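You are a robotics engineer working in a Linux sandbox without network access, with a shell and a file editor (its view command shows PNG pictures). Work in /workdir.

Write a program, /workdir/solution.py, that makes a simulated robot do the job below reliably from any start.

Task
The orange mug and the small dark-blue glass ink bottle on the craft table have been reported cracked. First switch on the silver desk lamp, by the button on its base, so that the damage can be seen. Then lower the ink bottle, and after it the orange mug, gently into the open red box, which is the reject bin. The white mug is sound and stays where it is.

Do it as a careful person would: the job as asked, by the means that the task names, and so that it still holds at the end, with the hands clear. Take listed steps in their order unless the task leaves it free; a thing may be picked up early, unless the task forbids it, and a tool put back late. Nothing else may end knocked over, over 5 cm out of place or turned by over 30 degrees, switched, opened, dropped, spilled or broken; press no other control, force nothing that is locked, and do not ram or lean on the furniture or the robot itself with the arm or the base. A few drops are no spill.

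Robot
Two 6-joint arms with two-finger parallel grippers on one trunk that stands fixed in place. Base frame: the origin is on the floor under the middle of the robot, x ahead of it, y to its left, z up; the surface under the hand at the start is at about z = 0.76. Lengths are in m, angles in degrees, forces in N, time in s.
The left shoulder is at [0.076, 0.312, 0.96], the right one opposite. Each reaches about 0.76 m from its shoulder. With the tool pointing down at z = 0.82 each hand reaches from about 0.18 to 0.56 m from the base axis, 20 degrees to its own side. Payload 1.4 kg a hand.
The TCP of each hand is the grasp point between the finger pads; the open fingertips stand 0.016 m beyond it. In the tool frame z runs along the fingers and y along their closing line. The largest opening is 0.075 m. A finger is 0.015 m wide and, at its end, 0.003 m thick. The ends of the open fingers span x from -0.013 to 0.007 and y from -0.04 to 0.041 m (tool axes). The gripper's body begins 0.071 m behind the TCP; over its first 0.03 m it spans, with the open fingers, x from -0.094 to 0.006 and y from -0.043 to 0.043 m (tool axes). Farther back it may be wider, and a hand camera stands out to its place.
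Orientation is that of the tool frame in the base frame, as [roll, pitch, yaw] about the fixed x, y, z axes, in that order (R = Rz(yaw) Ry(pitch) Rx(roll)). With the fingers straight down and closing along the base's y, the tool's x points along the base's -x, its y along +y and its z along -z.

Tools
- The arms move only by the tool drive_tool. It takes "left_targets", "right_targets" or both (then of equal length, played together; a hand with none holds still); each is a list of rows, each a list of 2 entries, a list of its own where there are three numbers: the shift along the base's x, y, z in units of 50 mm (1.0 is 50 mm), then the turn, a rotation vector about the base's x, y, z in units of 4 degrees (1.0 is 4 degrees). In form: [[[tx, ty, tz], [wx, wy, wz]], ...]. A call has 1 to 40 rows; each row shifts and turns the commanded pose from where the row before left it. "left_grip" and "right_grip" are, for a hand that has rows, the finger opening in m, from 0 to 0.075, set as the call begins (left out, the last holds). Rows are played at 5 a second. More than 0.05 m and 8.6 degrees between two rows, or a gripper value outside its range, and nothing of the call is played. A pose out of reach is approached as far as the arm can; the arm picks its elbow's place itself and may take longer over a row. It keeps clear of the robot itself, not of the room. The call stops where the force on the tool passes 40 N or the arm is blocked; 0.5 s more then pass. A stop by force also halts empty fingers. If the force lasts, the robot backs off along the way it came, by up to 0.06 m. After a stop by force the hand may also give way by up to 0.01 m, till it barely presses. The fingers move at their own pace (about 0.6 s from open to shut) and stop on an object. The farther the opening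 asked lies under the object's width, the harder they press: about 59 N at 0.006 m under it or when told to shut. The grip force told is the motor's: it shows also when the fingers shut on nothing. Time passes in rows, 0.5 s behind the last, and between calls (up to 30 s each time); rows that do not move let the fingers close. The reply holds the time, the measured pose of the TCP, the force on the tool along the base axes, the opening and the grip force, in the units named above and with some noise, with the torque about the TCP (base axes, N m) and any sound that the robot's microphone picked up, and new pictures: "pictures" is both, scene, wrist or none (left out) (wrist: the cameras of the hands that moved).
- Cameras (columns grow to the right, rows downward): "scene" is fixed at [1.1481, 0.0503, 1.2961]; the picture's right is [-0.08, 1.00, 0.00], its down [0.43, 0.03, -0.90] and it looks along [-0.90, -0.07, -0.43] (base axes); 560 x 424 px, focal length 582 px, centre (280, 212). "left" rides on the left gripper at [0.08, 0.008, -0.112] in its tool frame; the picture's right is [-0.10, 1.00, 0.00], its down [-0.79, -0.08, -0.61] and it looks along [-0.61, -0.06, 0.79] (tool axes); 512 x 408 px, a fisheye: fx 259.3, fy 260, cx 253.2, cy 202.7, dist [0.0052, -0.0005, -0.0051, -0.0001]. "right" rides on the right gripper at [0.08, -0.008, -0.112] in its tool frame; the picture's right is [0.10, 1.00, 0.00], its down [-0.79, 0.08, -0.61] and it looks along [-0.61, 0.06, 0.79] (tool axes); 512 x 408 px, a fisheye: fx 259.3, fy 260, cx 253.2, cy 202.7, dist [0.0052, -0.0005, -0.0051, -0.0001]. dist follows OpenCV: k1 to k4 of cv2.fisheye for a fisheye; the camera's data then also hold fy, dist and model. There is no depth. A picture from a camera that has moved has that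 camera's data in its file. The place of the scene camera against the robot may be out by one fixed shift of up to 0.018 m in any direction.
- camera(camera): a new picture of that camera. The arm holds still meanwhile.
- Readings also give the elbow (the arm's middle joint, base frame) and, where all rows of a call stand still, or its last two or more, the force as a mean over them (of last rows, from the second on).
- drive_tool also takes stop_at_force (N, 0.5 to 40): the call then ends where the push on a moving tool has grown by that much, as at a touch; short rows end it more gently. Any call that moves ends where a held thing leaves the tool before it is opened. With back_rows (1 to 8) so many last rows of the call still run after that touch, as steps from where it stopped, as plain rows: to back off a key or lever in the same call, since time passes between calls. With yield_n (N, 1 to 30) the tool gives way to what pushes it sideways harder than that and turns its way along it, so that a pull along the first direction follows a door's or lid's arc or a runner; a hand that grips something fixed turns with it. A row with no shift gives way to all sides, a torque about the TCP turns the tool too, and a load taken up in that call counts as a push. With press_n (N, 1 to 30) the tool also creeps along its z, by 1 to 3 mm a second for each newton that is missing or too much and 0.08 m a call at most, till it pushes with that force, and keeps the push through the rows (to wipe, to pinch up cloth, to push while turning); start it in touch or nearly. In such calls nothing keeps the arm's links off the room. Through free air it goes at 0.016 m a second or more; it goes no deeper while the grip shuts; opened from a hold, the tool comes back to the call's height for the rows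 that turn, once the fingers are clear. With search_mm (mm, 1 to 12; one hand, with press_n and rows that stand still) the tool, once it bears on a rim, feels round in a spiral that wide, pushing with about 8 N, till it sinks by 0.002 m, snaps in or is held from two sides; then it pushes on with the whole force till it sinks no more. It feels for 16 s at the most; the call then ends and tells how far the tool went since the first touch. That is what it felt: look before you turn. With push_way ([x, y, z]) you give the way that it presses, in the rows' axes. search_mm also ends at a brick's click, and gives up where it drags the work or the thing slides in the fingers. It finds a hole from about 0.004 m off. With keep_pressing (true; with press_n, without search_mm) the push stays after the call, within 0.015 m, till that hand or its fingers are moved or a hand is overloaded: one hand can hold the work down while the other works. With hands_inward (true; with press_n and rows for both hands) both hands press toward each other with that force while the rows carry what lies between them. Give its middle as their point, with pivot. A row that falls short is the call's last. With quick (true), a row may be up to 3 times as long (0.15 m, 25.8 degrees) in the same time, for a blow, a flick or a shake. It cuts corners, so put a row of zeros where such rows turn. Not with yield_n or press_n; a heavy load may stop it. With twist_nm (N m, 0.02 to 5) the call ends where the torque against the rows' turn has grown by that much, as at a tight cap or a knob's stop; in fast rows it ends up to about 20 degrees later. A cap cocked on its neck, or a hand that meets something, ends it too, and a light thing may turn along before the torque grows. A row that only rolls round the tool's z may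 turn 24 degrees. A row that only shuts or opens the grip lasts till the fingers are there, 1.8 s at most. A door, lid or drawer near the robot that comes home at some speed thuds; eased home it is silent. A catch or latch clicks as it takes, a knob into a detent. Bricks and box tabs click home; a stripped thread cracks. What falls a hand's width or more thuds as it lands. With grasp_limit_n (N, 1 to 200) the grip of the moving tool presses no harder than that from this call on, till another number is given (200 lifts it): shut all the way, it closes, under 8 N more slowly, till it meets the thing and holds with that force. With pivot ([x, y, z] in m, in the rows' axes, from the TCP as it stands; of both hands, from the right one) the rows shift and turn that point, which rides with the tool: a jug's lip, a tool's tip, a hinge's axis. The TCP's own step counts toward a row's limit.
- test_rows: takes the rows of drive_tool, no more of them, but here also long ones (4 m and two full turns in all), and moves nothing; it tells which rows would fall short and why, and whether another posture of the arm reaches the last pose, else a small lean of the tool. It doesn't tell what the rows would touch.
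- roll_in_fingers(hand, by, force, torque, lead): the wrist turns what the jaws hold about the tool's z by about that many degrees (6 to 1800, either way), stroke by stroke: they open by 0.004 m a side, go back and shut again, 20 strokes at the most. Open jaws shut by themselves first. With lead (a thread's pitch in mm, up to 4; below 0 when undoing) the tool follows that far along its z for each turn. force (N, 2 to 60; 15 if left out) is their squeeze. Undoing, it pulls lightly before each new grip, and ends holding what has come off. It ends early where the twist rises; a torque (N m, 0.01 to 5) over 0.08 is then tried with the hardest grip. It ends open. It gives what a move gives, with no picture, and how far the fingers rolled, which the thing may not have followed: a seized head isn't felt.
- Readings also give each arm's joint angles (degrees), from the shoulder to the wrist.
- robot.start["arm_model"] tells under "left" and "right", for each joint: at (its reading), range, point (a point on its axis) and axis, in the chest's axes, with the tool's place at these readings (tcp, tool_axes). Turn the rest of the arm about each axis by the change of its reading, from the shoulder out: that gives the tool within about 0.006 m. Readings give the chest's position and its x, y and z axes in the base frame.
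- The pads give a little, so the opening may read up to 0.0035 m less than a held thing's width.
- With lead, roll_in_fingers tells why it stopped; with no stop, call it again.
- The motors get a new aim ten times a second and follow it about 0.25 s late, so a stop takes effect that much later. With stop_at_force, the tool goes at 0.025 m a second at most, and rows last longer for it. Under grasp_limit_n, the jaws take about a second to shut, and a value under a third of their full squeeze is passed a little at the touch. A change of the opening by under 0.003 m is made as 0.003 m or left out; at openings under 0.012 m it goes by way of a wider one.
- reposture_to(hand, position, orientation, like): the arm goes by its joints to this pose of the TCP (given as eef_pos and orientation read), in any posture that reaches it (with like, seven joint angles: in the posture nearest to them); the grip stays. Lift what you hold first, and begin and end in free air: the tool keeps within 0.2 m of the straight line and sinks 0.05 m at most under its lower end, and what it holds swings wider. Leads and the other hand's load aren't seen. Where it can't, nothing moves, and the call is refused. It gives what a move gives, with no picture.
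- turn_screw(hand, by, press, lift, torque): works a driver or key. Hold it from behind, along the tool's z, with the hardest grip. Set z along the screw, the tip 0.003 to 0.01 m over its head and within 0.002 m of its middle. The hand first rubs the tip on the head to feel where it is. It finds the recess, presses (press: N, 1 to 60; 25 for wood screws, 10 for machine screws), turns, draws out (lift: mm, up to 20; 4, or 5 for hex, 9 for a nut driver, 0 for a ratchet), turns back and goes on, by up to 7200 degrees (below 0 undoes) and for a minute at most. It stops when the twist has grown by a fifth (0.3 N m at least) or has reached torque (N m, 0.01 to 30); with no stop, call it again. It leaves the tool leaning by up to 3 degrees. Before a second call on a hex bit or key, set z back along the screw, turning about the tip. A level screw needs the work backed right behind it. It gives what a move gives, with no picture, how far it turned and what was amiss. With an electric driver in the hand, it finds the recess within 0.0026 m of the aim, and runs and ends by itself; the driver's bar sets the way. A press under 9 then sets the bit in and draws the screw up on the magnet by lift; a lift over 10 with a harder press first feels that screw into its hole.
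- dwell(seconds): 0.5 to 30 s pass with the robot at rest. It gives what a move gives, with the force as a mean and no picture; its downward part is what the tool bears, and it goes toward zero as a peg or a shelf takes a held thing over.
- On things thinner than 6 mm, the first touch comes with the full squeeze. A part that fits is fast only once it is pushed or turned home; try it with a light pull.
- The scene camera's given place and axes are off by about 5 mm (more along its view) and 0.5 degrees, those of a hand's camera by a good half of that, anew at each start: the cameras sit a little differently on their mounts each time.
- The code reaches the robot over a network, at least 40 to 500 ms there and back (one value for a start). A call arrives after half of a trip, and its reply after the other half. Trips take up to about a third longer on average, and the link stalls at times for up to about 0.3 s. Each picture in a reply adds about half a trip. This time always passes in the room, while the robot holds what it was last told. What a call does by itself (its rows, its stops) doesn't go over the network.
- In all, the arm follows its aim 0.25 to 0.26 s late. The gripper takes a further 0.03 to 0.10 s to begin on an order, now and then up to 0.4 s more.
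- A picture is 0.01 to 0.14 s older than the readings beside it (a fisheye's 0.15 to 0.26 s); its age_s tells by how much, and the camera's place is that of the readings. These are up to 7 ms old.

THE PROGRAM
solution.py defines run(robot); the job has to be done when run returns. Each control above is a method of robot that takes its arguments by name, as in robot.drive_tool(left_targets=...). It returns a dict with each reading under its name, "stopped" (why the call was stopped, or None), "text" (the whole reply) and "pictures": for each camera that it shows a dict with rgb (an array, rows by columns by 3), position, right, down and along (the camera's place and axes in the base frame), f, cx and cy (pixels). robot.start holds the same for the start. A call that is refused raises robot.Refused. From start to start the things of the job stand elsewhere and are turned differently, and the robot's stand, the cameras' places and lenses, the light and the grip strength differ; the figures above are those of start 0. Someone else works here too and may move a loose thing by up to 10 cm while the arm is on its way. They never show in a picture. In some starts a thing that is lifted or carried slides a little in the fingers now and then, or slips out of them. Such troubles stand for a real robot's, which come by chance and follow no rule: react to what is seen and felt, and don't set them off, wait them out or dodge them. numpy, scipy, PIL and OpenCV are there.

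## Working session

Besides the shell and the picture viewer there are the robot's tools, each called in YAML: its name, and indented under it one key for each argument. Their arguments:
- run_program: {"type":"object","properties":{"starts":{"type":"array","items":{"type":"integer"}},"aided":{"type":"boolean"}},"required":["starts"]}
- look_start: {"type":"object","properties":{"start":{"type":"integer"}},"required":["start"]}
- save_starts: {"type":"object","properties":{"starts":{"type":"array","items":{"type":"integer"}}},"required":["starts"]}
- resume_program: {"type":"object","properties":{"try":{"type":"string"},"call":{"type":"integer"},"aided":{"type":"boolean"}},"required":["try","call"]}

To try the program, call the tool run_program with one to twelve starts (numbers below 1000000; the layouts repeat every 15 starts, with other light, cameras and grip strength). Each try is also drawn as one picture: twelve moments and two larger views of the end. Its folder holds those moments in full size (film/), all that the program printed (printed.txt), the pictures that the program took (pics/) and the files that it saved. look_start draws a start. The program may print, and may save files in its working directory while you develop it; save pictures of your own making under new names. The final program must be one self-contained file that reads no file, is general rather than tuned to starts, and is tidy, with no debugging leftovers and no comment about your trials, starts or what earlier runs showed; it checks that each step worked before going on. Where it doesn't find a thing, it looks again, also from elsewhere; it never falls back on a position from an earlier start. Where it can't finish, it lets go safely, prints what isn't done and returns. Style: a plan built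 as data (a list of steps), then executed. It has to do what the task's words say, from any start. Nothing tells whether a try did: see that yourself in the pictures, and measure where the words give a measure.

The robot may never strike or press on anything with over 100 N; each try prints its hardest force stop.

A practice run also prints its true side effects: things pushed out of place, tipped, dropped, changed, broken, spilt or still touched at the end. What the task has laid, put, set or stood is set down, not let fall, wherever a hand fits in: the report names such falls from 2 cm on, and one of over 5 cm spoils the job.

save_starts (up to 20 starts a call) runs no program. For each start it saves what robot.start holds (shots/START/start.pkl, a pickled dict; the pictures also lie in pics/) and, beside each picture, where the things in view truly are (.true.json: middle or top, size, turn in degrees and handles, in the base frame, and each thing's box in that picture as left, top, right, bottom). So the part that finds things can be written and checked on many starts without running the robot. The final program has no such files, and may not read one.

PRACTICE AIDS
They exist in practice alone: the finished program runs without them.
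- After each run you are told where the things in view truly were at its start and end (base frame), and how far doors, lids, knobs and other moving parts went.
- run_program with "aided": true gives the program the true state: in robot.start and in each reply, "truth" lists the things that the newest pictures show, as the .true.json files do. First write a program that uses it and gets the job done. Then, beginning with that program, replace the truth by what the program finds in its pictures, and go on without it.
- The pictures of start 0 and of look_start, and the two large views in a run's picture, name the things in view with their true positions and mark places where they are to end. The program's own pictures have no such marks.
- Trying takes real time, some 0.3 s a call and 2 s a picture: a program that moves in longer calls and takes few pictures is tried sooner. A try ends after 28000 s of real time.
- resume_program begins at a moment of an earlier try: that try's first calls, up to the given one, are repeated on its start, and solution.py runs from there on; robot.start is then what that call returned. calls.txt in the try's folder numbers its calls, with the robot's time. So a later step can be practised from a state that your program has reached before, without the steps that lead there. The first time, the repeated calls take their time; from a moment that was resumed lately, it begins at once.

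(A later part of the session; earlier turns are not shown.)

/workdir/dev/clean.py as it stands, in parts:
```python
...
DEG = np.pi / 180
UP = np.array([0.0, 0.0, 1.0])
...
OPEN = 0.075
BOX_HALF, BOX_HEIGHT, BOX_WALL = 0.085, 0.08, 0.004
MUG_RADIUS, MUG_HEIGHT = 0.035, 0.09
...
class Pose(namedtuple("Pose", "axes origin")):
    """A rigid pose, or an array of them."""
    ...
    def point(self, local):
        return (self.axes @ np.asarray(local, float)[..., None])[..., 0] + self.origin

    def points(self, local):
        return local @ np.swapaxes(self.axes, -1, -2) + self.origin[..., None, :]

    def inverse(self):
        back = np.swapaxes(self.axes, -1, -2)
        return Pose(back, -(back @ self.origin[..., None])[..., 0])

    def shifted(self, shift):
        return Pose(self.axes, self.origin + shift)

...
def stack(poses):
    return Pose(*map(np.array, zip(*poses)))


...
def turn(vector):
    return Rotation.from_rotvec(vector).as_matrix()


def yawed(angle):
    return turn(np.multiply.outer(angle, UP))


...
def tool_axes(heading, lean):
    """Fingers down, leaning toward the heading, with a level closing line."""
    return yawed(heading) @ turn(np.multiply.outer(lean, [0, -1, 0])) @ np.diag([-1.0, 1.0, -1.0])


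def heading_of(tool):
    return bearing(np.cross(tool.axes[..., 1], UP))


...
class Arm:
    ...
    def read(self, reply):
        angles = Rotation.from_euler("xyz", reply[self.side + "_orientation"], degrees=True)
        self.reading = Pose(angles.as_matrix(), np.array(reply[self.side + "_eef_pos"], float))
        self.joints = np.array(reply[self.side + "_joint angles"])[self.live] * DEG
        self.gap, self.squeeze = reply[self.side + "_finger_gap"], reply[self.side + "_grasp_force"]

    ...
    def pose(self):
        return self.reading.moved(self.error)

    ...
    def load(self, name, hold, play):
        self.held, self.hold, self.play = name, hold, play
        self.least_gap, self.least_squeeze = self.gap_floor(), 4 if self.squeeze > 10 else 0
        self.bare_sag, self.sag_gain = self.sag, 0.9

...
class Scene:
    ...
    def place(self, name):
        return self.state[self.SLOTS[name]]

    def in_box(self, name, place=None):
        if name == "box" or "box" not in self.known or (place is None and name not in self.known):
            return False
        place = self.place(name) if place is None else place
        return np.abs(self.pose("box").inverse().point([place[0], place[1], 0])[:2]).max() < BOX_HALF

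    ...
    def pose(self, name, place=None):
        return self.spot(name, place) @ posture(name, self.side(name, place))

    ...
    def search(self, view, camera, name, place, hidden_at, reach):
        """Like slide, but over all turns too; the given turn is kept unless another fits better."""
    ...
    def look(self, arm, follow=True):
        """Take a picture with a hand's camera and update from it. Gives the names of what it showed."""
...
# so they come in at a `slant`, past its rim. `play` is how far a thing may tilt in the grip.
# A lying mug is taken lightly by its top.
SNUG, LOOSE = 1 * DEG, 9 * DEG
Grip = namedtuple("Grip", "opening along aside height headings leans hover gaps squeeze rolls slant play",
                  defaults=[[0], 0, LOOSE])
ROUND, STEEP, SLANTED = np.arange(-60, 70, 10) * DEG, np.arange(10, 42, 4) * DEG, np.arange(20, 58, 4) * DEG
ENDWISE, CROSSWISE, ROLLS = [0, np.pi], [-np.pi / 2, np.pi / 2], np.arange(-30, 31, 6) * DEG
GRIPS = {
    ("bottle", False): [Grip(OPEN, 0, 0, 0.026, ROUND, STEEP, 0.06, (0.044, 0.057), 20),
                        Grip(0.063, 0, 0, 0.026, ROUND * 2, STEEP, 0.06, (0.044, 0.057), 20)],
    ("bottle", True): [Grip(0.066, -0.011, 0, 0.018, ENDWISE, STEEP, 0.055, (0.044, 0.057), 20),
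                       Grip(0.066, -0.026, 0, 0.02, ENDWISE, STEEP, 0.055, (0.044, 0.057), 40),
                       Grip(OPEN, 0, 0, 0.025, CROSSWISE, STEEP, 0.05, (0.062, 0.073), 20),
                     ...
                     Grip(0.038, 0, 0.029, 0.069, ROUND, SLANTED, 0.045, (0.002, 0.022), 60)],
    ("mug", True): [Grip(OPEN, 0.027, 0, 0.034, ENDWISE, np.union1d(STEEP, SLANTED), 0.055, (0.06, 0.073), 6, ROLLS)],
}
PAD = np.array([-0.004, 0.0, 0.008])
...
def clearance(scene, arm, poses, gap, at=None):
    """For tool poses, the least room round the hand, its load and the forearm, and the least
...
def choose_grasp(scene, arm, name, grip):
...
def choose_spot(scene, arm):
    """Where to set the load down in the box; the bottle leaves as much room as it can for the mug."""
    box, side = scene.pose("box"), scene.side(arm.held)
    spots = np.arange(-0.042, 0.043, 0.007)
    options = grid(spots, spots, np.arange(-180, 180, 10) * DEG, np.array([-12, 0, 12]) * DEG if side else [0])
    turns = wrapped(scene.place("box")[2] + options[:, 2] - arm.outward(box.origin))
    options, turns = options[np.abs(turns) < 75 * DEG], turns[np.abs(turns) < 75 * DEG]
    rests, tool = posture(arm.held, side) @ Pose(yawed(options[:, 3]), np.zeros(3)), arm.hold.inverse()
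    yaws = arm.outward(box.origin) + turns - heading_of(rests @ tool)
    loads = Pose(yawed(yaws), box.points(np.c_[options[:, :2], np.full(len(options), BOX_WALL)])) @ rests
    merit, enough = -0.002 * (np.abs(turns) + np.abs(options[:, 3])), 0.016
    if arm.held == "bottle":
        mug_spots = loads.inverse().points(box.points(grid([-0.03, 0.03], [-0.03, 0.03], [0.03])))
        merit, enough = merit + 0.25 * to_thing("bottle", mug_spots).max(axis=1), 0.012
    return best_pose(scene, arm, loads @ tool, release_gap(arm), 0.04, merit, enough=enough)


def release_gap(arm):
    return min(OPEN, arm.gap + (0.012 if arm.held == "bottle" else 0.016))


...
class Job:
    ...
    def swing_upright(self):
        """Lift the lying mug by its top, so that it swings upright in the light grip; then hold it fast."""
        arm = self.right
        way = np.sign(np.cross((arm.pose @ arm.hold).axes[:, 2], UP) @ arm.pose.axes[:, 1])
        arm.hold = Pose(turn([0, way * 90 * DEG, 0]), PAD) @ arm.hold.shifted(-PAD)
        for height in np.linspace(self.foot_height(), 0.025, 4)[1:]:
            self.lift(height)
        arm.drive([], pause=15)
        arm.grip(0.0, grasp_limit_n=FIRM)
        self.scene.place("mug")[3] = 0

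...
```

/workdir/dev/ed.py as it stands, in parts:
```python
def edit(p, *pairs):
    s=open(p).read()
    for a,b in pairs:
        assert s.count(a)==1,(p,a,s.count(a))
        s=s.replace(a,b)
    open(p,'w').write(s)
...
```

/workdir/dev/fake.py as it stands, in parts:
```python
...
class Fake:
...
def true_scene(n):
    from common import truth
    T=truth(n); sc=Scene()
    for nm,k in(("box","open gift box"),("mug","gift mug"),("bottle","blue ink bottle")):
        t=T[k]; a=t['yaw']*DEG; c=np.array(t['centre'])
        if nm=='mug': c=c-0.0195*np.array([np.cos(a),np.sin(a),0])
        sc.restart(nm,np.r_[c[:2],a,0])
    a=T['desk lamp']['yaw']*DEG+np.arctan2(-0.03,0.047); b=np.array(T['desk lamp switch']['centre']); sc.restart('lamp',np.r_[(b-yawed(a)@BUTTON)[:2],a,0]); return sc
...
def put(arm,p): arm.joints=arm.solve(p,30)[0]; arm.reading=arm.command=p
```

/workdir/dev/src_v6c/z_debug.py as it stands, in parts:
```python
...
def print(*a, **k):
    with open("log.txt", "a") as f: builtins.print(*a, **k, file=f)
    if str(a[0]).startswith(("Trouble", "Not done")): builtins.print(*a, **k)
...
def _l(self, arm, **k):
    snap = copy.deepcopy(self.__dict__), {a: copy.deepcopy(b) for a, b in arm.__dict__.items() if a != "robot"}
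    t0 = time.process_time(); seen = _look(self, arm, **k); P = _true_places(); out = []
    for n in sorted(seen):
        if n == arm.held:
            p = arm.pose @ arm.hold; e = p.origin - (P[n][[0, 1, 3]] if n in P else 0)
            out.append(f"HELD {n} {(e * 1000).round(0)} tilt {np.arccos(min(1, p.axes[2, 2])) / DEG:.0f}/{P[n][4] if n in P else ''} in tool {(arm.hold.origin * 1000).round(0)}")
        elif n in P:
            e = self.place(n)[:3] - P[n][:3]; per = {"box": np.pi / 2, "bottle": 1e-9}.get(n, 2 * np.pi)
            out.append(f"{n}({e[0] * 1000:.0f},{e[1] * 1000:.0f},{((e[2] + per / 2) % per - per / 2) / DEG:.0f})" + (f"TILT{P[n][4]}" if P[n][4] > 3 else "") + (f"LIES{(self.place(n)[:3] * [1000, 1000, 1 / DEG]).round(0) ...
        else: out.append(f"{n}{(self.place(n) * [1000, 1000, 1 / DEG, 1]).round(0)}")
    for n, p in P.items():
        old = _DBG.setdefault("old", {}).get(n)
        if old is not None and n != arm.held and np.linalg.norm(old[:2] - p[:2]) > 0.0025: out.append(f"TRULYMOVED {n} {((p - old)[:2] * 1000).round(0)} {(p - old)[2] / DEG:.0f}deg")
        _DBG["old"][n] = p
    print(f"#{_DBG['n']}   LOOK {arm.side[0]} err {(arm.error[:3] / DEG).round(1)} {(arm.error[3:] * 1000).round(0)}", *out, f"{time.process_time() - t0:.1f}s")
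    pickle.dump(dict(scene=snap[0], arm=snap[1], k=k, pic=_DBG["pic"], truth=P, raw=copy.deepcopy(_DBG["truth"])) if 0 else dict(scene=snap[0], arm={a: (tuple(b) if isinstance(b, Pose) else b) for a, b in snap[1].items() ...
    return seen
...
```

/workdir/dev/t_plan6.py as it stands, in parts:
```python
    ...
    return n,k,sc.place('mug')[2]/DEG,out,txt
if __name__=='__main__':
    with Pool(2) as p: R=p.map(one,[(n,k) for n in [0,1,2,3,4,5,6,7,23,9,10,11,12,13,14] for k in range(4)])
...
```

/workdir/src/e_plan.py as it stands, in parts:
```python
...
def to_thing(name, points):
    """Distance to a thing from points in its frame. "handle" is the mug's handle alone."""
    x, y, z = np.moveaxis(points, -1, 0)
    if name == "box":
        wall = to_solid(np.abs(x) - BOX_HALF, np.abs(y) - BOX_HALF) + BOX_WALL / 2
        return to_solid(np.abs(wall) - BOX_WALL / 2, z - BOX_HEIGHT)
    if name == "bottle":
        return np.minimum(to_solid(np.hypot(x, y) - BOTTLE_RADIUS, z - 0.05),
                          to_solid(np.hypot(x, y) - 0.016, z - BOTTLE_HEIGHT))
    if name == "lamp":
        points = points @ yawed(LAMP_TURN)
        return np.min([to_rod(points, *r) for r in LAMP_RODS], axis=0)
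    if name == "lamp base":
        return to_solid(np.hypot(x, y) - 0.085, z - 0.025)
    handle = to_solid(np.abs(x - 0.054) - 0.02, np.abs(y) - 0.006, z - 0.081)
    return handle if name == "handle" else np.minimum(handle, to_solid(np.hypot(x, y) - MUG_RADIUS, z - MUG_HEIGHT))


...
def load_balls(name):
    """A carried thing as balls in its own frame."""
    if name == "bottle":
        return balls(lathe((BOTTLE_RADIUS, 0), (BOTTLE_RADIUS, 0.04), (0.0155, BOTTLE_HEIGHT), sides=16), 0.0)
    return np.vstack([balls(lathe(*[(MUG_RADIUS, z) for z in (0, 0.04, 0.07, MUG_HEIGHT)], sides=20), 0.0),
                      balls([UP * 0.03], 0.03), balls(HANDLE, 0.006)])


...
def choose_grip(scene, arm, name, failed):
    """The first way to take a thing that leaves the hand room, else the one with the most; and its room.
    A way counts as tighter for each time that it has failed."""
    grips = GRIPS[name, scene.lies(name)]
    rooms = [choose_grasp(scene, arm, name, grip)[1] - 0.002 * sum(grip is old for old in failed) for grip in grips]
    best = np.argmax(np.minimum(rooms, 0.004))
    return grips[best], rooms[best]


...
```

View /workdir/dev/g.png

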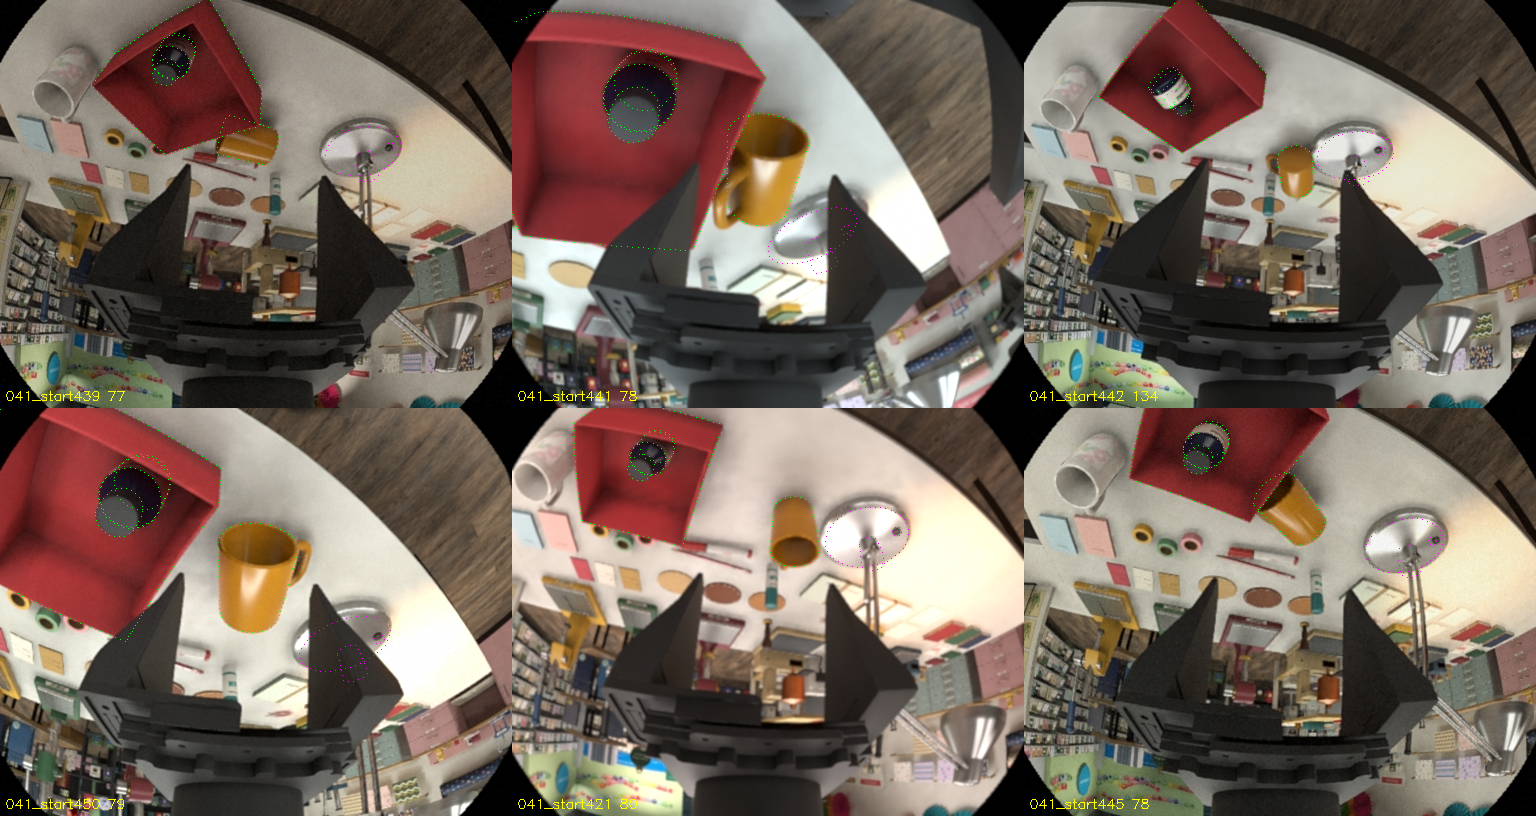

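```bash
cd /workdir && python3 - <<'E'
import glob,re
for f in sorted(glob.glob('runs/0[1-4]*/log.txt')):
    L=open(f).read().split('\n')
    for i,l in enumerate(L):
        m=re.search(r'the (\w+) (slipped out|slid in)',l)
        if not m or any('SABOT' in x for x in L[max(0,i-14):i]): continue
        prev=[x for x in L[max(0,i-14):i] if x.startswith('#') and ' foot ' in x]
        last=[x for x in L[max(0,i-3):i] if x.startswith('#') and 'report_slip' not in x]
        foot=re.search(r'foot (\S+)',prev[-1])[1] if prev else '?'
        gap=re.search(r'gap (\S+)',prev[-1])[1] if prev else '?'
        who=re.search(r' r (\S+)',last[-1])[1] if last else '?'
        nxt=[x for x in L[i:i+14] if 'LOOK' in x and m[1]+'(' in x]
        st='lies' if nxt and re.search(m[1]+r'\([^)]*\)(TILT[89]|LIES)',nxt[0]) else ('stands' if nxt else '?')
        print(f.split('/')[1],m[1],m[2][:4],'foot before',foot,'gap',gap,who,st)
E
```

```text
014_start203 bottle slip foot before ? gap ? move<rise<take ?
014_start208 bottle slip foot before ? gap ? move<rise<take ?
014_start208 bottle slip foot before ? gap ? move<rise<take ?
016_start300 bottle slip foot before ? gap ? move<rise<lift stands
019_start311 bottle slip foot before ? gap ? move<rise<lift lies
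023_start203 mug slip foot before ? gap ? move<rise<lift stands
023_start300 mug slip foot before 29.3 gap 0.0055 move<rise<lift stands
023_start311 mug slip foot before ? gap ? move<rise<lift stands
024_start315 mug slip foot before 68.5 gap 0.0046 move<rise<lift stands
024_start320 bottle slid foot before 56.9 gap 0.0305 move<rise<lift ?
024_start320 bottle slip foot before 56.9 gap 0.0305 move<rise<lift ?
026_start306 mug slid foot before 46.9 gap 0.0666 move<descend<_descend ?
026_start306 mug slid foot before 116.6 gap 0.0645 move<travel<home_in ?
027_start301 mug slip foot before 36.5 gap 0.0078 move<rise<_rise lies
029_start302 mug slip foot before -32.4 gap 0.0698 move<rise<_rise lies
029_start302 mug slid foot before 2.8 gap 0.068 push<set_down<stand_up ?
029_start302 mug slip foot before 144.1 gap 0.067 move<travel<home_in lies
029_start303 bottle slip foot before 59.3 gap 0.051 move<rise<_rise ?
031_start302 bottle slip foot before 109.1 gap 0.05 move<travel<home_in lies
031_start306 bottle slip foot before 58.0 gap 0.0514 move<rise<_rise ?
031_start309 mug slip foot before 2.9 gap 0.0699 move<rise<_rise stands
034_start348 bottle slip foot before 11.1 gap 0.0307 move<rise<_rise lies
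035_start362 mug slip foot before 6.6 gap 0.0065 move<rise<_rise stands
035_start364 bottle slip foot before 59.8 gap 0.0514 move<rise<_rise lies
036_start380 mug slip foot before 58.0 gap 0.0062 move<rise<_rise lies
036_start388 bottle slip foot before 58.7 gap 0.0515 move<rise<_rise ?
039_start301 mug slip foot before 8.4 gap 0.0706 move<rise<pick_up stands
040_start426 mug slip foot before 6.6 gap 0.0697 move<rise<pick_up stands
040_start432 bottle slip foot before 41.1 gap 0.0505 move<rise<pick_up lies
041_start421 mug slip foot before 30.9 gap 0.0704 move<rise<_rise lies
041_start442 bottle slip foot before 16.0 gap 0.0515 move<rise<_rise lies
041_start442 mug slip foot before 29.1 gap 0.0693 move<rise<_rise stands
041_start442 mug slip foot before 16.1 gap 0.0697 grip<_g<swing_upright lies
```

```bash
cd /workdir && show(){ awk '/SABOT/{f=1} f' runs/041_start$1/log.txt | sed 's/ F \[.*sag \[[^]]*\]//; s/err \[[^]]*\] \[[^]]*\]//; s/t=[0-9.]* //; s/  */ /g; s/(lower the orange mug into the red box)//; s/ gap 0.07[0-9]* sq 0.[0-9]//; s/TRULYMOVED/MV/g; s/move<//' | cut -c1-$4 | sed -n "$2,$3p"; }; echo 439; show 439 9 27 130; echo 441; show 441 9 26 130; echo 450; show 450 30 58 150
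```

```text
439
#76 r travel<look_from at [ 0.332 -0.077 1.029] off [ 1.9 2.5 -0.8] 0.6deg 
#77 LOOK r bottle(11,-3,-0) box(10,-1,0) mug(-4,3,-85)TILT89.0LIES[551. -25. -90.] 0.4s
 plan [ 0.551 -0.059 0.799] heading 90 lean 29 room -1 0.1s
 plan [ 0.551 -0.059 0.799] heading 90 lean 29 room -1 0.1s
#78 r travel<look_from at [ 0.505 -0.078 0.899] off [-0.2 -0.7 0.1] 0.4deg 
#79 LOOK r box(10,-1,0) mug(-5,2,-87)TILT89.0LIES[550. -26. -92.] 0.5s
 plan [ 0.548 -0.06 0.8 ] heading 88 lean 21 room -1 0.1s
 plan [ 0.548 -0.06 0.8 ] heading 88 lean 21 room -1 0.1s
#80 r travel<home_in at [ 0.501 -0.076 0.899] off [-0.5 1.1 -0.5] 0.7deg 
#81 LOOK r box(11,-1,-0) mug(-6,2,-87)TILT89.0LIES[549. -26. -92.] 0.5s
 plan [ 0.547 -0.06 0.8 ] heading 88 lean 21 room -1 0.1s
#82 r feel_to<settle at [ 0.543 -0.059 0.857] off [1.3 0.1 2.2] 0.2deg 
#83 LOOK r box(11,-1,-0) mug(-6,1,-88)TILT89.0LIES[549. -27. -93.] 0.3s
 plan [ 0.547 -0.061 0.8 ] heading 87 lean 19 room -1 0.1s
#84 r feel_to<descend at [ 0.545 -0.06 0.842] off [ 1.2 -1.9 0.7] 0.5deg 
#85 r feel_to<descend at [ 0.547 -0.057 0.833] off [2.7 2.2 5.4] 1.1deg 
#86 r feel_to<descend at [ 0.551 -0.055 0.826] off [ 4.7 5.1 12. ] 2.1deg 
Trouble : something is in the way of the right hand
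#87 r rise<_rise at [ 0.54 -0.055 0.902] off [ 0.2 -0.8 -7.4] 1.1deg 
441
 plan [ 0.426 -0.124 0.801] heading 40 lean 21 room -2 0.1s
 plan [ 0.426 -0.124 0.801] heading 40 lean 21 room -2 0.1s
#77 r travel<look_from at [ 0.411 -0.166 0.896] off [ 1.2 -1.2 0.2] 0.3deg 
#78 LOOK r bottle(4,-2,-0) box(5,-0,3) mug(-13,9,-89)TILT89.0LIES[ 448. -102. 220.] 0.6s
 plan [ 0.425 -0.125 0.801] heading 40 lean 21 room -2 0.1s
 plan [ 0.425 -0.125 0.801] heading 40 lean 21 room -2 0.1s
#79 r travel<home_in at [ 0.41 -0.166 0.894] off [ 0.8 0.2 -2.2] 0.3deg 
#80 LOOK r bottle(4,-2,-0) box(5,-0,3) mug(-12,9,-89)TILT89.0LIES[ 449. -102. 220.] 0.7s
 plan [ 0.425 -0.125 0.801] heading 40 lean 21 room -2 0.1s
#81 r feel_to<settle at [ 0.437 -0.14 0.855] off [ 0.4 -2.3 1.4] 0.6deg 
#82 LOOK r bottle(1,-6,-0) box(2,-3,3) mug(-14,5,-89)TILT89.0LIES[ 446. -105. 220.] MV box [4. 4.] -2deg MV bottle [4. 5.] -1deg 0
 plan [ 0.423 -0.127 0.801] heading 40 lean 21 room -2 0.1s
#83 r feel_to<descend at [ 0.433 -0.142 0.844] off [ 2.1 -2.1 2.4] 0.7deg 
#84 r feel_to<descend at [ 0.429 -0.136 0.828] off [ 0.8 -0.7 0.4] 0.6deg 
#85 r feel_to<descend at [ 0.428 -0.133 0.822] off [ 1.6 -1.4 7.6] 0.7deg 
#86 r feel_to<descend at [ 0.422 -0.123 0.813] off [-1.7 4.3 12.6] 1.2deg 
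Trouble : something is in the way of the right hand
#87 r rise<_rise at [ 0.44 -0.148 0.887] off [ -2. -0.6 -17.3] 1.5deg 
450
#93 r rise<_rise at [ 0.43 -0.043 0.865] off [-1.6 -1.1 -2.3] 0.9deg gap 0.0703 sq 2.9 foot 22.6 
#94 r swing_upright<_stand<pick_up at [ 0.43 -0.043 0.865] gap 0.0703 sq 2.7 foot 22.9 
#95 r grip<_g<swing_upright at [ 0.43 -0.043 0.865] gap 0.0699 sq 16.5 foot 23.0 
#96 r rise<_rise at [ 0.428 -0.045 0.906] off [-1.6 -1.9 -8.8] 1.1deg gap 0.0699 sq 16.9 foot 64.1 
#97 r rise<_rise at [ 0.406 -0.06 0.951] off [-1.3 -0.7 -1.3] 0.4deg gap 0.0699 sq 16.3 foot 108.4 
#98 LOOK r bottle(10,-8,-0) box(12,-8,2) HELD mug [8. 3. 6.] tilt 15/13.0 in tool [ 2. 2. 95.] 0.3s
 plan [ 0.478 -0.209 0.858] heading 87 lean 6 room 16 0.4s
#99 r travel<home_in at [ 0.31 -0.098 1.004] off [-0.2 0.2 2.5] 0.1deg gap 0.0699 sq 16.1 foot 141.1 
#100 r travel<home_in at [ 0.387 -0.162 0.993] off [-61.6 53.5 14.7] 27.5deg gap 0.0699 sq 16.7 foot 133.2 hand out of reach right hand out of reach, 
#101 LOOK r box(12,-8,2) HELD mug [10. -4. 11.] tilt 10/10.0 in tool [-0. -3. 97.] 0.2s
 plan [ 0.478 -0.208 0.86 ] heading 87 lean 9 room 16 0.4s
#102 r travel<home_in at [ 0.39 -0.163 0.995] off [-87.7 44.7 39.8] 28.0deg gap 0.0699 sq 16.3 foot 131.5 hand out of reach right hand out of reach, a
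#103 LOOK r box(12,-8,1) HELD mug [11. -4. 9.] tilt 11/10.0 in tool [-1. -2. 99.] 0.2s
 plan [ 0.478 -0.207 0.862] heading 86 lean 9 room 15 0.4s
#104 r feel_to<descend at [ 0.417 -0.176 0.981] off [ 4.9 -1.6 14.3] 2.6deg gap 0.0699 sq 16.5 foot 115.1 
Trouble : something is in the way of the right hand
#105 LOOK r box(12,-9,1) HELD mug [12. -4. 9.] tilt 10/10.0 in tool [-1. -2. 99.] 0.2s
 plan [ 0.485 -0.208 0.862] heading 86 lean 9 room 18 0.4s
#106 r travel<home_in at [ 0.427 -0.186 0.987] off [-28.4 28.4 4.9] 17.9deg gap 0.0699 sq 17.0 foot 122.1 hand out of reach right hand out of reach, a
#107 LOOK r box(11,-9,1) HELD mug [12. -5. 9.] tilt 10/9.0 in tool [-1. -2. 99.] 0.1s
 plan [ 0.484 -0.209 0.862] heading 86 lean 9 room 18 0.4s
#108 r feel_to<settle at [ 0.429 -0.189 0.989] off [-55.7 19.4 31.9] 17.7deg gap 0.0699 sq 16.6 foot 124.2 hand out of reach right hand out of reach, 
Trouble : something is in the way of the right hand
#109 LOOK r box(11,-9,1) HELD mug [12. -5. 9.] tilt 10/9.0 in tool [-1. -2. 99.] 0.1s
 plan [ 0.484 -0.209 0.862] heading 86 lean 9 room 18 0.4s
#110 r travel<home_in at [ 0.431 -0.193 0.989] off [-24.3 22. 7.1] 17.0deg gap 0.0699 sq 16.4 foot 124.5 hand out of reach right hand out of reach, ap
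#111 LOOK r box(12,-9,1) HELD mug [12. -5. 9.] tilt 10/9.0 in tool [-1. -2. 99.] 0.1s
 plan [ 0.485 -0.208 0.862] heading 86 lean 9 room 18 0.4s
#112 r feel_to<settle at [ 0.433 -0.197 0.99 ] off [-51.3 11.2 33. ] 15.6deg gap 0.0699 sq 16.2 foot 125.8 hand out of reach right hand out of reach, 
```

```bash
cd /workdir && cp dev/clean.py dev/b4.py && python3 - <<'E'
import sys; sys.path.insert(0,'dev')
from ed import edit
edit('src/e_plan.py',
('# A lying mug is taken lightly by its top.','# A lying mug is taken lightly by one end.'),
('''    ("mug", True): [Grip(OPEN, 0.027, 0, 0.034, ENDWISE, np.union1d(STEEP, SLANTED), 0.055, (0.06, 0.073), 6, ROLLS)],
''','''    ("mug", True): [Grip(OPEN, end, 0, 0.034, ENDWISE, np.union1d(STEEP, SLANTED), 0.055, (0.06, 0.073), 6, ROLLS)
                    for end in (0.027, -0.031)],
'''),
('release_gap(arm), 0.04, merit, enough=enough)','release_gap(arm), BOX_HEIGHT + 0.015, merit, enough=enough)'))
edit('src/f_job.py',
('''        """Lift the lying mug by its top, so that it swings upright in the light grip; then hold it fast."""
        arm = self.right
''','''        """Lift the lying mug by one end, so that it swings upright in the light grip; then hold it fast.
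        Its shape is much the same either way up, so that end counts as its top from now on."""
        arm = self.right
        if arm.hold.inverse().point(PAD)[2] < MUG_HEIGHT / 2:
            arm.hold = arm.hold @ Pose(turn([np.pi, 0, 0]), MUG_HEIGHT * UP)
'''))
E
./build.sh; cd dev; cat > t_fix.py <<'E'
import sys; sys.path.insert(0,'/workdir/dev')
from replay import *
def d(p): return f"{p.origin.round(3)} h{heading_of(p)/DEG:.0f} l{np.arccos(-p.axes[2,2])/DEG:.0f}"
for r,k in (('041_start439',79),('041_start441',78),('041_start445',78),('041_start450',79),('041_start442',134)):
    sc,arm,_=load(f'/workdir/runs/{r}/look{k:03d}.pkl'); arm.play=LOOSE; sc.look(arm)
    print(r,[f"{d(p)} {room*1000:.0f}" for p,room in (choose_grasp(sc,arm,'mug',g) for g in GRIPS['mug',True])])
for k in (98,101,105):
    sc,arm,_=load(f'/workdir/runs/041_start450/look{k:03d}.pkl'); sc.look(arm); p,room=choose_spot(sc,arm)
    print(k,d(p),round(room*1000),[round(clearance(sc,arm,stack([p.shifted(h*UP)]),arm.gap)[1][0]*1000) for h in (0,.05,.095,.12)])
E
OMP_NUM_THREADS=1 python3 t_fix.py; OMP_NUM_THREADS=1 timeout 500 python3 t_plan6.py | cut -c1-130 | awk 'NR==1 || $2==0'
```

```text
1578 solution.py
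041_start439 ['[ 0.548 -0.06   0.8  ] h88 l21 -1', '[ 0.548 -0.001  0.801] h88 l21 11']
041_start441 ['[ 0.425 -0.125  0.801] h40 l21 -2', '[ 0.468 -0.088  0.8  ] h40 l27 -0']
041_start445 ['[ 0.431 -0.059  0.801] h55 l21 3', '[ 0.465 -0.012  0.801] h55 l12 4']
041_start450 ['[ 0.432 -0.041  0.801] h30 l12 4', '[ 0.482 -0.012  0.801] h30 l15 3']
041_start442 ['[0.64  0.062 0.795] h27 l56 -2', '[0.59  0.036 0.798] h27 l36 -4']
98 [ 0.463 -0.216  0.858] h87 l6 9 [22, 12, 2, -87]
101 [ 0.45  -0.238  0.86 ] h-53 l9 6 [22, 12, 2, -83]
105 [ 0.45  -0.238  0.862] h-54 l9 7 [21, 11, 1, -101]
[[2.0, 6.0, 10.0, 17.0], [6.0, 9.0, 11.0, 11.0], [12.0, 15.0, 17.0, 18.0], [7.0, 11.0, 11.0, 11.0]]
0 0 yaw -167 h24 l32 q3=48 24 -> h23 l32 [-28.  14.] 12 || h34 l36 q3=55 17 -> h-47 l36 [-28.  14.] 15
1 0 yaw 0 h40 l52 q3=107 17 -> h-24 l52 [-35.  -7.] 7 || h40 l20 q3=50 18 -> h-34 l20 [-35. -35.] 11
2 0 yaw 0 h34 l20 q3=86 7 -> h7 l20 [-14.  28.] 15 || h34 l20 q3=85 18 -> h7 l20 [-28.  28.] 18
3 0 yaw 89 h64 l20 q3=60 21 -> h13 l20 [-35.  14.] 11 || h34 l20 q3=62 29 -> h33 l20 [-35. -21.] 11
4 0 yaw 0 h40 l36 q3=53 10 -> h33 l36 [-35.  -7.] 11 || h30 l36 q3=49 14 -> h23 l36 [-35.  -7.] 11
5 0 yaw 0 h34 l20 q3=85 7 -> h63 l20 [-14.  28.] 15 || h34 l20 q3=85 18 -> h23 l20 [-28.  28.] 18
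6 0 yaw 0 h29 l52 q3=103 15 -> h2 l52 [-14. -21.] 9 || h29 l24 q3=54 18 -> h-8 l24 [  0. -28.] 11
7 0 yaw 0 h34 l36 q3=44 10 -> h15 l36 [-35. -14.] 11 || h24 l40 q3=51 13 -> h15 l40 [-28. -35.] 11
23 0 yaw 0 h40 l28 q3=56 9 -> h7 l28 [-28.  -0.] 11 || h40 l28 q3=52 17 -> h-3 l28 [-28. -28.] 12
9 0 yaw 0 h40 l20 q3=53 7 -> h-51 l20 [35.  0.] 10 || h40 l20 q3=50 18 -> h-51 l20 [35. 21.] 11
10 0 yaw 0 h40 l44 q3=87 13 -> h60 l44 [-7. 28.] 12 || h40 l28 q3=52 17 -> h40 l28 [-28.  28.] 17
11 0 yaw -27 h-1 l20 q3=79 21 -> h-25 l20 [ -0. -28.] 11 || h19 l20 q3=83 19 -> h-5 l20 [ 35. -35.] 11
12 0 yaw -5 h24 l24 q3=55 19 -> h-35 l24 [-21.  35.] 11 || h44 l24 q3=56 20 -> h-5 l24 [-28.  28.] 14
13 0 yaw 8 h34 l20 q3=72 20 -> h61 l20 [28. 21.] 13 || h34 l20 q3=72 18 -> h61 l20 [28. 21.] 13
14 0 yaw 0 h34 l20 q3=69 7 -> h-8 l20 [  0. -28.] 11 || h34 l20 q3=67 18 -> h-8 l20 [ 35. -28.] 11
```

```bash
cd /workdir && python3 - <<'E'
import sys; sys.path.insert(0,'dev')
from ed import edit
edit('src/e_plan.py',('np.abs(y) - 0.006, z - 0.081)','np.abs(y) - 0.006, np.abs(z - 0.05) - 0.031)'))
E
./build.sh; cd dev; cat > t_plan7.py <<'E'
# lying mug at random places near where it stood: room of both end grips
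from fake import *
from multiprocessing import Pool
def one(a_):
    n,k=a_; r=np.random.default_rng(n*100+k)
    f=Fake(n); j=Job(f); sc=true_scene(n); a=j.right; put(a,Pose(tool_axes(.2,.4),np.array([.33,-.08,1.03])))
    sc.place('bottle')[:2]=sc.place('box')[:2]+[-.03,0]; p0=sc.place('mug')[:2].copy()-[.015,.01]
    for _ in range(200):
        y=r.uniform(-np.pi,np.pi); sc.place('mug')[:]=np.r_[p0+r.uniform(.05,.11)*yawed(y)[:2,0],y+r.normal()*.6,r.choice([-3,3])]
        pts=sc.pose('mug').points(load_balls('mug')[:,:3])
        if min(to_thing(s,sc.pose(o).inverse().points(pts)).min() for o,s in (('box','box'),('lamp','lamp base')))>0.001 and not sc.in_box('mug'): break
    return [choose_grasp(sc,a,'mug',g)[1]*1000 for g in GRIPS['mug',True]]
if __name__=='__main__':
    with Pool(2) as p: R=np.array(p.map(one,[(n,k) for n in [0,1,2,3,4,5,6,7,9,10,11,12,13,14] for k in range(10)]))
    for c in (R[:,0],R[:,1],R.max(1)): print(np.percentile(c,[5,10,20,30,40,50,70,90]).round(1),[(c>t).mean().round(2) for t in (0,2,3,4)])
E
OMP_NUM_THREADS=1 python3 t_plan7.py;  OMP_NUM_THREADS=1 python3 t_fix.py | head -5
```

```text
1578 solution.py
[-2.  -0.6  1.1  3.   3.6  3.6  4.5  6.5] [np.float64(0.88), np.float64(0.75), np.float64(0.73), np.float64(0.34)]
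[0.5 1.9 2.8 3.  3.1 3.1 3.6 6.1] [np.float64(0.96), np.float64(0.89), np.float64(0.73), np.float64(0.19)]
[1.1 2.6 3.1 3.6 3.6 3.6 4.9 7.5] [np.float64(0.97), np.float64(0.92), np.float64(0.86), np.float64(0.39)]
041_start439 ['[ 0.548 -0.06   0.8  ] h88 l21 -1', '[ 0.548 -0.001  0.801] h88 l21 11']
041_start441 ['[ 0.425 -0.125  0.801] h40 l21 -2', '[ 0.468 -0.088  0.8  ] h40 l27 -0']
041_start445 ['[ 0.431 -0.059  0.801] h55 l21 3', '[ 0.465 -0.012  0.801] h55 l12 4']
041_start450 ['[ 0.432 -0.041  0.801] h30 l12 4', '[ 0.482 -0.012  0.801] h30 l15 3']
041_start442 ['[0.64  0.062 0.795] h27 l56 -2', '[0.59  0.035 0.798] h27 l36 0']
```

```bash
cd /workdir && sed -i 's/best = np.argmax(np.minimum(rooms, 0.004))/best = np.argmax(np.minimum(rooms, 0.003))/' src/e_plan.py && ./build.sh "slack mug"
```

```text
1659 solution.py
```

run_program:
  starts: [439,450,444,447,448,449]
  aided: true

```text
start 439: the program ran to its end; ended at 267 s after 142 calls; force stops 0; side effects: none; picture: runs/042_start439/film.png
truly, at the start (base frame, m): desk lamp switch middle [0.453, 0.227, 0.782], slid to -0.0 (shut 0.0, open 0.002); blue ink bottle middle [0.42, 0.06, 0.794], turned -90.0 degrees; open gift box middle [0.455, -0.15, 0.8], turned 43.0 degrees; gift mug middle [0.559, 0.08, 0.805], turned 0.0 degrees; lid middle [0.42, 0.06, 0.823], turned -90.0 degrees; desk lamp middle [0.5, 0.299, 0.988], turned 180.0 degrees; transfer mug middle [0.499, -0.34, 0.805], turned 0.0 degrees; glue stick middle [0.66, 0.08, 0.808], turned -90.0 degrees
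truly, at the end (base frame, m): desk lamp switch middle [0.453, 0.227, 0.782], slid to -0.0 (shut 0.0, open 0.002); blue ink bottle middle [0.483, -0.122, 0.798], turned -84.0 degrees; open gift box middle [0.455, -0.15, 0.8], turned 43.0 degrees; gift mug middle [0.423, -0.156, 0.809], turned -81.0 degrees; desk lamp middle [0.5, 0.299, 0.988], turned 180.0 degrees; lid middle [0.483, -0.122, 0.827], turned -84.0 degrees; transfer mug middle [0.499, -0.34, 0.805], turned 0.0 degrees
truly, parts that move: desk lamp switch slides from 0 (shut) to 2 (open) mm: -0 at the start, -0 to 0.7 on the way, -0 at the end
Trouble (lower the orange mug into the red box): the mug slipped out of the fingers
Trouble (lower the orange mug into the red box): the mug slipped out of the fingers

start 450: the program ran to its end; ended at 499 s after 271 calls; force stops 0; side effects: none; picture: runs/042_start450/film.png
truly, at the start (base frame, m): desk lamp switch middle [0.453, 0.227, 0.782], slid to -0.0 (shut 0.0, open 0.002); blue ink bottle middle [0.42, 0.06, 0.794], turned -90.0 degrees; open gift box middle [0.466, -0.138, 0.8], turned 173.0 degrees; gift mug middle [0.523, 0.052, 0.805], turned -167.0 degrees; transfer mug middle [0.499, -0.34, 0.805], turned 0.0 degrees; lid middle [0.42, 0.06, 0.823], turned -90.0 degrees; roll of washi tape middle [0.65, -0.28, 0.767], turned -90.0 degrees; desk lamp middle [0.5, 0.299, 0.988], turned -180.0 degrees; roll of washi tape middle [0.65, -0.18, 0.767], turned -90.0 degrees; roll of washi tape middle [0.68, -0.23, 0.767], turned -90.0 degrees; memo pad middle [0.69, -0.4, 0.764], turned -91.0 degrees; marker pen middle [0.64, -0.04, 0.769], turned -82.0 degrees; memo pad middle [0.7, -0.51, 0.764], turned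 -94.0 degrees; pencil middle [0.685, -0.04, 0.764], turned -95.0 degrees; glue stick middle [0.66, 0.08, 0.808], turned -90.0 degrees
truly, at the end (base frame, m): desk lamp switch middle [0.453, 0.227, 0.782], slid to -0.0 (shut 0.0, open 0.002); blue ink bottle middle [0.458, -0.115, 0.789], turned -67.0 degrees; open gift box middle [0.462, -0.167, 0.8], turned 179.0 degrees; gift mug middle [0.509, -0.168, 0.809], turned 50.0 degrees; desk lamp middle [0.5, 0.299, 0.988], turned -180.0 degrees; transfer mug middle [0.499, -0.34, 0.805], turned 0.0 degrees; lid middle [0.485, -0.103, 0.789], turned -67.0 degrees
truly, parts that move: desk lamp switch slides from 0 (shut) to 2 (open) mm: -0 at the start, -0 to 1.2 on the way, -0 at the end
Trouble (lower the ink bottle into the red box): the bottle slipped out of the fingers
Trouble (lower the ink bottle into the red box): the bottle slipped out of the fingers
Trouble (lower the ink bottle into the red box): there is no room for the hand at the bottle
Trouble (lower the orange mug into the red box): the mug slipped out of the fingers
Trouble (lower the orange mug into the red box): the box is not where it was
Trouble (lower the orange mug into the red box): the box is not where it was
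Trouble (lower the orange mug into the red box): the box is not where it was

start 444: the program ran to its end; ended at 366 s after 188 calls; force stops 0; side effects: gift box open was pushed out of place; picture: runs/042_start444/film.png
truly, at the start (base frame, m): desk lamp switch middle [0.403, 0.177, 0.782], slid to -0.0 (shut 0.0, open 0.002); blue ink bottle middle [0.37, 0.01, 0.794], turned -90.0 degrees; open gift box middle [0.423, -0.184, 0.8], turned -20.0 degrees; gift mug middle [0.509, 0.03, 0.805], turned 0.0 degrees; desk lamp middle [0.45, 0.249, 0.988], turned -180.0 degrees; lid middle [0.37, 0.01, 0.823], turned -90.0 degrees; transfer mug middle [0.449, -0.39, 0.805], turned 0.0 degrees; invitation box middle [0.635, 0.2, 0.766], turned -93.0 degrees; marker pen middle [0.59, -0.09, 0.769], turned -82.0 degrees; glue stick middle [0.61, 0.03, 0.808], turned -90.0 degrees
truly, at the end (base frame, m): desk lamp switch middle [0.403, 0.177, 0.782], slid to -0.0 (shut 0.0, open 0.002); blue ink bottle middle [0.379, -0.211, 0.798], turned -154.0 degrees; open gift box middle [0.403, -0.239, 0.8], turned -17.0 degrees; gift mug middle [0.414, -0.281, 0.809], turned -46.0 degrees; lid middle [0.379, -0.211, 0.827], turned -154.0 degrees; desk lamp middle [0.45, 0.249, 0.988], turned -180.0 degrees; transfer mug middle [0.449, -0.39, 0.805], turned 0.0 degrees; invitation box middle [0.65, 0.37, 0.766], turned -91.0 degrees; pulp coaster middle [0.62, 0.55, 0.761], turned -90.0 degrees
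truly, parts that move: desk lamp switch slides from 0 (shut) to 2 (open) mm: -0 at the start, -0 to 1.1 on the way, -0 at the end
Trouble (lower the orange mug into the red box): the mug slipped out of the fingers
Trouble (lower the orange mug into the red box): the hand does not come to rest over the mug
Trouble (lower the orange mug into the red box): the hand does not come to rest over the mug
Trouble (lower the orange mug into the red box): the mug slipped out of the fingers

start 447: the program ran to its end; ended at 396 s after 233 calls; force stops 0; side effects: none; picture: runs/042_start447/film.png
truly, at the start (base frame, m): desk lamp switch middle [0.453, 0.227, 0.782], slid to -0.0 (shut 0.0, open 0.002); blue ink bottle middle [0.42, 0.06, 0.794], turned -90.0 degrees; open gift box middle [0.439, -0.145, 0.8], turned 55.0 degrees; gift mug middle [0.525, 0.028, 0.805], turned -5.0 degrees; lid middle [0.42, 0.06, 0.823], turned -90.0 degrees; desk lamp middle [0.5, 0.299, 0.988], turned -180.0 degrees; transfer mug middle [0.499, -0.34, 0.805], turned 0.0 degrees; glue stick middle [0.66, 0.08, 0.808], turned -90.0 degrees
truly, at the end (base frame, m): desk lamp switch middle [0.453, 0.227, 0.782], slid to -0.0 (shut 0.0, open 0.002); blue ink bottle middle [0.467, -0.132, 0.798], turned -47.0 degrees; open gift box middle [0.431, -0.164, 0.8], turned 63.0 degrees; gift mug middle [0.627, 0.006, 0.808], turned -47.0 degrees; desk lamp middle [0.5, 0.299, 0.988], turned -180.0 degrees; lid middle [0.467, -0.132, 0.827], turned -47.0 degrees; transfer mug middle [0.499, -0.34, 0.805], turned 0.0 degrees
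truly, parts that move: desk lamp switch slides from 0 (shut) to 2 (open) mm: -0 at the start, -0 to 1 on the way, -0 at the end
Trouble (lower the orange mug into the red box): the mug slipped out of the fingers
Trouble (lower the orange mug into the red box): something is in the way of the right hand
Trouble (lower the orange mug into the red box): something is in the way of the right hand
Trouble (lower the orange mug into the red box): the box is not where it was
Trouble (lower the orange mug into the red box): the mug is not where it was
Trouble (lower the orange mug into the red box): the mug is not where it was
Trouble (lower the orange mug into the red box): the mug is not where it was
Trouble (lower the orange mug into the red box): the mug is not where it was
Trouble (lower the orange mug into the red box): the mug is not where it was
Trouble (lower the orange mug into the red box): something is in the way of the right hand
Trouble (lower the orange mug into the red box): something is in the way of the right hand
Trouble (lower the orange mug into the red box): something is in the way of the right hand
Not done: lower the orange mug into the red box; take the right hand clear

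start 448: the program ran to its end; ended at 219 s after 117 calls; force stops 0; side effects: none; picture: runs/042_start448/film.png
truly, at the start (base frame, m): desk lamp switch middle [0.403, 0.177, 0.782], slid to -0.0 (shut 0.0, open 0.002); blue ink bottle middle [0.37, 0.01, 0.794], turned -90.0 degrees; open gift box middle [0.411, -0.164, 0.8], turned -109.0 degrees; gift mug middle [0.484, 0.004, 0.805], turned 8.0 degrees; desk lamp middle [0.45, 0.249, 0.988], turned 180.0 degrees; lid middle [0.37, 0.01, 0.823], turned -90.0 degrees; transfer mug middle [0.449, -0.39, 0.805], turned 0.0 degrees; marker pen middle [0.59, -0.09, 0.769], turned -82.0 degrees; roll of washi tape middle [0.6, -0.23, 0.767], turned -90.0 degrees; invitation box middle [0.635, 0.2, 0.766], turned -93.0 degrees; roll of washi tape middle [0.6, -0.33, 0.767], turned -90.0 degrees; glue stick middle [0.61, 0.03, 0.808], turned -90.0 degrees; roll of washi tape middle [0.63, -0.28, 0.767], turned -90.0 degrees; pencil middle [0.635, -0.09, 0.764], turned -95.0 degrees
truly, at the end (base frame, m): desk lamp switch middle [0.403, 0.177, 0.782], slid to -0.0 (shut 0.0, open 0.002); blue ink bottle middle [0.36, -0.185, 0.798], turned -103.0 degrees; open gift box middle [0.395, -0.195, 0.8], turned -102.0 degrees; gift mug middle [0.401, -0.243, 0.809], turned -151.0 degrees; lid middle [0.36, -0.185, 0.827], turned -103.0 degrees; desk lamp middle [0.45, 0.249, 0.988], turned 180.0 degrees; transfer mug middle [0.449, -0.39, 0.805], turned 0.0 degrees; invitation box middle [0.65, 0.37, 0.766], turned -91.0 degrees
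truly, parts that move: desk lamp switch slides from 0 (shut) to 2 (open) mm: -0 at the start, -0 to 0.8 on the way, -0 at the end
Trouble (lower the orange mug into the red box): the mug slipped out of the fingers

start 449: the program ran to its end; ended at 201 s after 124 calls; force stops 0; side effects: none; picture: runs/042_start449/film.png
truly, at the start (base frame, m): desk lamp switch middle [0.403, 0.127, 0.782], slid to -0.0 (shut 0.0, open 0.002); blue ink bottle middle [0.37, -0.04, 0.794], turned -90.0 degrees; open gift box middle [0.368, -0.194, 0.8], turned 112.0 degrees; gift mug middle [0.509, -0.02, 0.805], turned 0.0 degrees; desk lamp middle [0.45, 0.199, 0.988], turned 180.0 degrees; lid middle [0.37, -0.04, 0.823], turned -90.0 degrees; invitation box middle [0.635, 0.15, 0.766], turned -93.0 degrees; invitation box middle [0.65, 0.32, 0.766], turned -91.0 degrees; transfer mug middle [0.449, -0.44, 0.805], turned 0.0 degrees; marker pen middle [0.59, -0.14, 0.769], turned -82.0 degrees; glue stick middle [0.61, -0.02, 0.808], turned -90.0 degrees; pulp coaster middle [0.62, 0.5, 0.761], turned -90.0 degrees; roll of washi tape middle [0.6, -0.28, 0.767], turned -90.0 degrees; pencil middle [0.635, -0.14, 0.764], turned -95.0 degrees
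truly, at the end (base frame, m): desk lamp switch middle [0.403, 0.127, 0.782], slid to -0.0 (shut 0.0, open 0.002); blue ink bottle middle [0.326, -0.196, 0.798], turned -158.0 degrees; open gift box middle [0.368, -0.194, 0.8], turned 112.0 degrees; gift mug middle [0.415, -0.179, 0.809], turned -42.0 degrees; lid middle [0.326, -0.196, 0.827], turned -158.0 degrees; desk lamp middle [0.45, 0.199, 0.988], turned 180.0 degrees; transfer mug middle [0.449, -0.44, 0.805], turned 0.0 degrees; pulp coaster middle [0.62, 0.5, 0.761], turned -90.0 degrees
truly, parts that move: desk lamp switch slides from 0 (shut) to 2 (open) mm: -0 at the start, -0 to 1.1 on the way, -0 at the end
Trouble (lower the orange mug into the red box): the mug slipped out of the fingers
```

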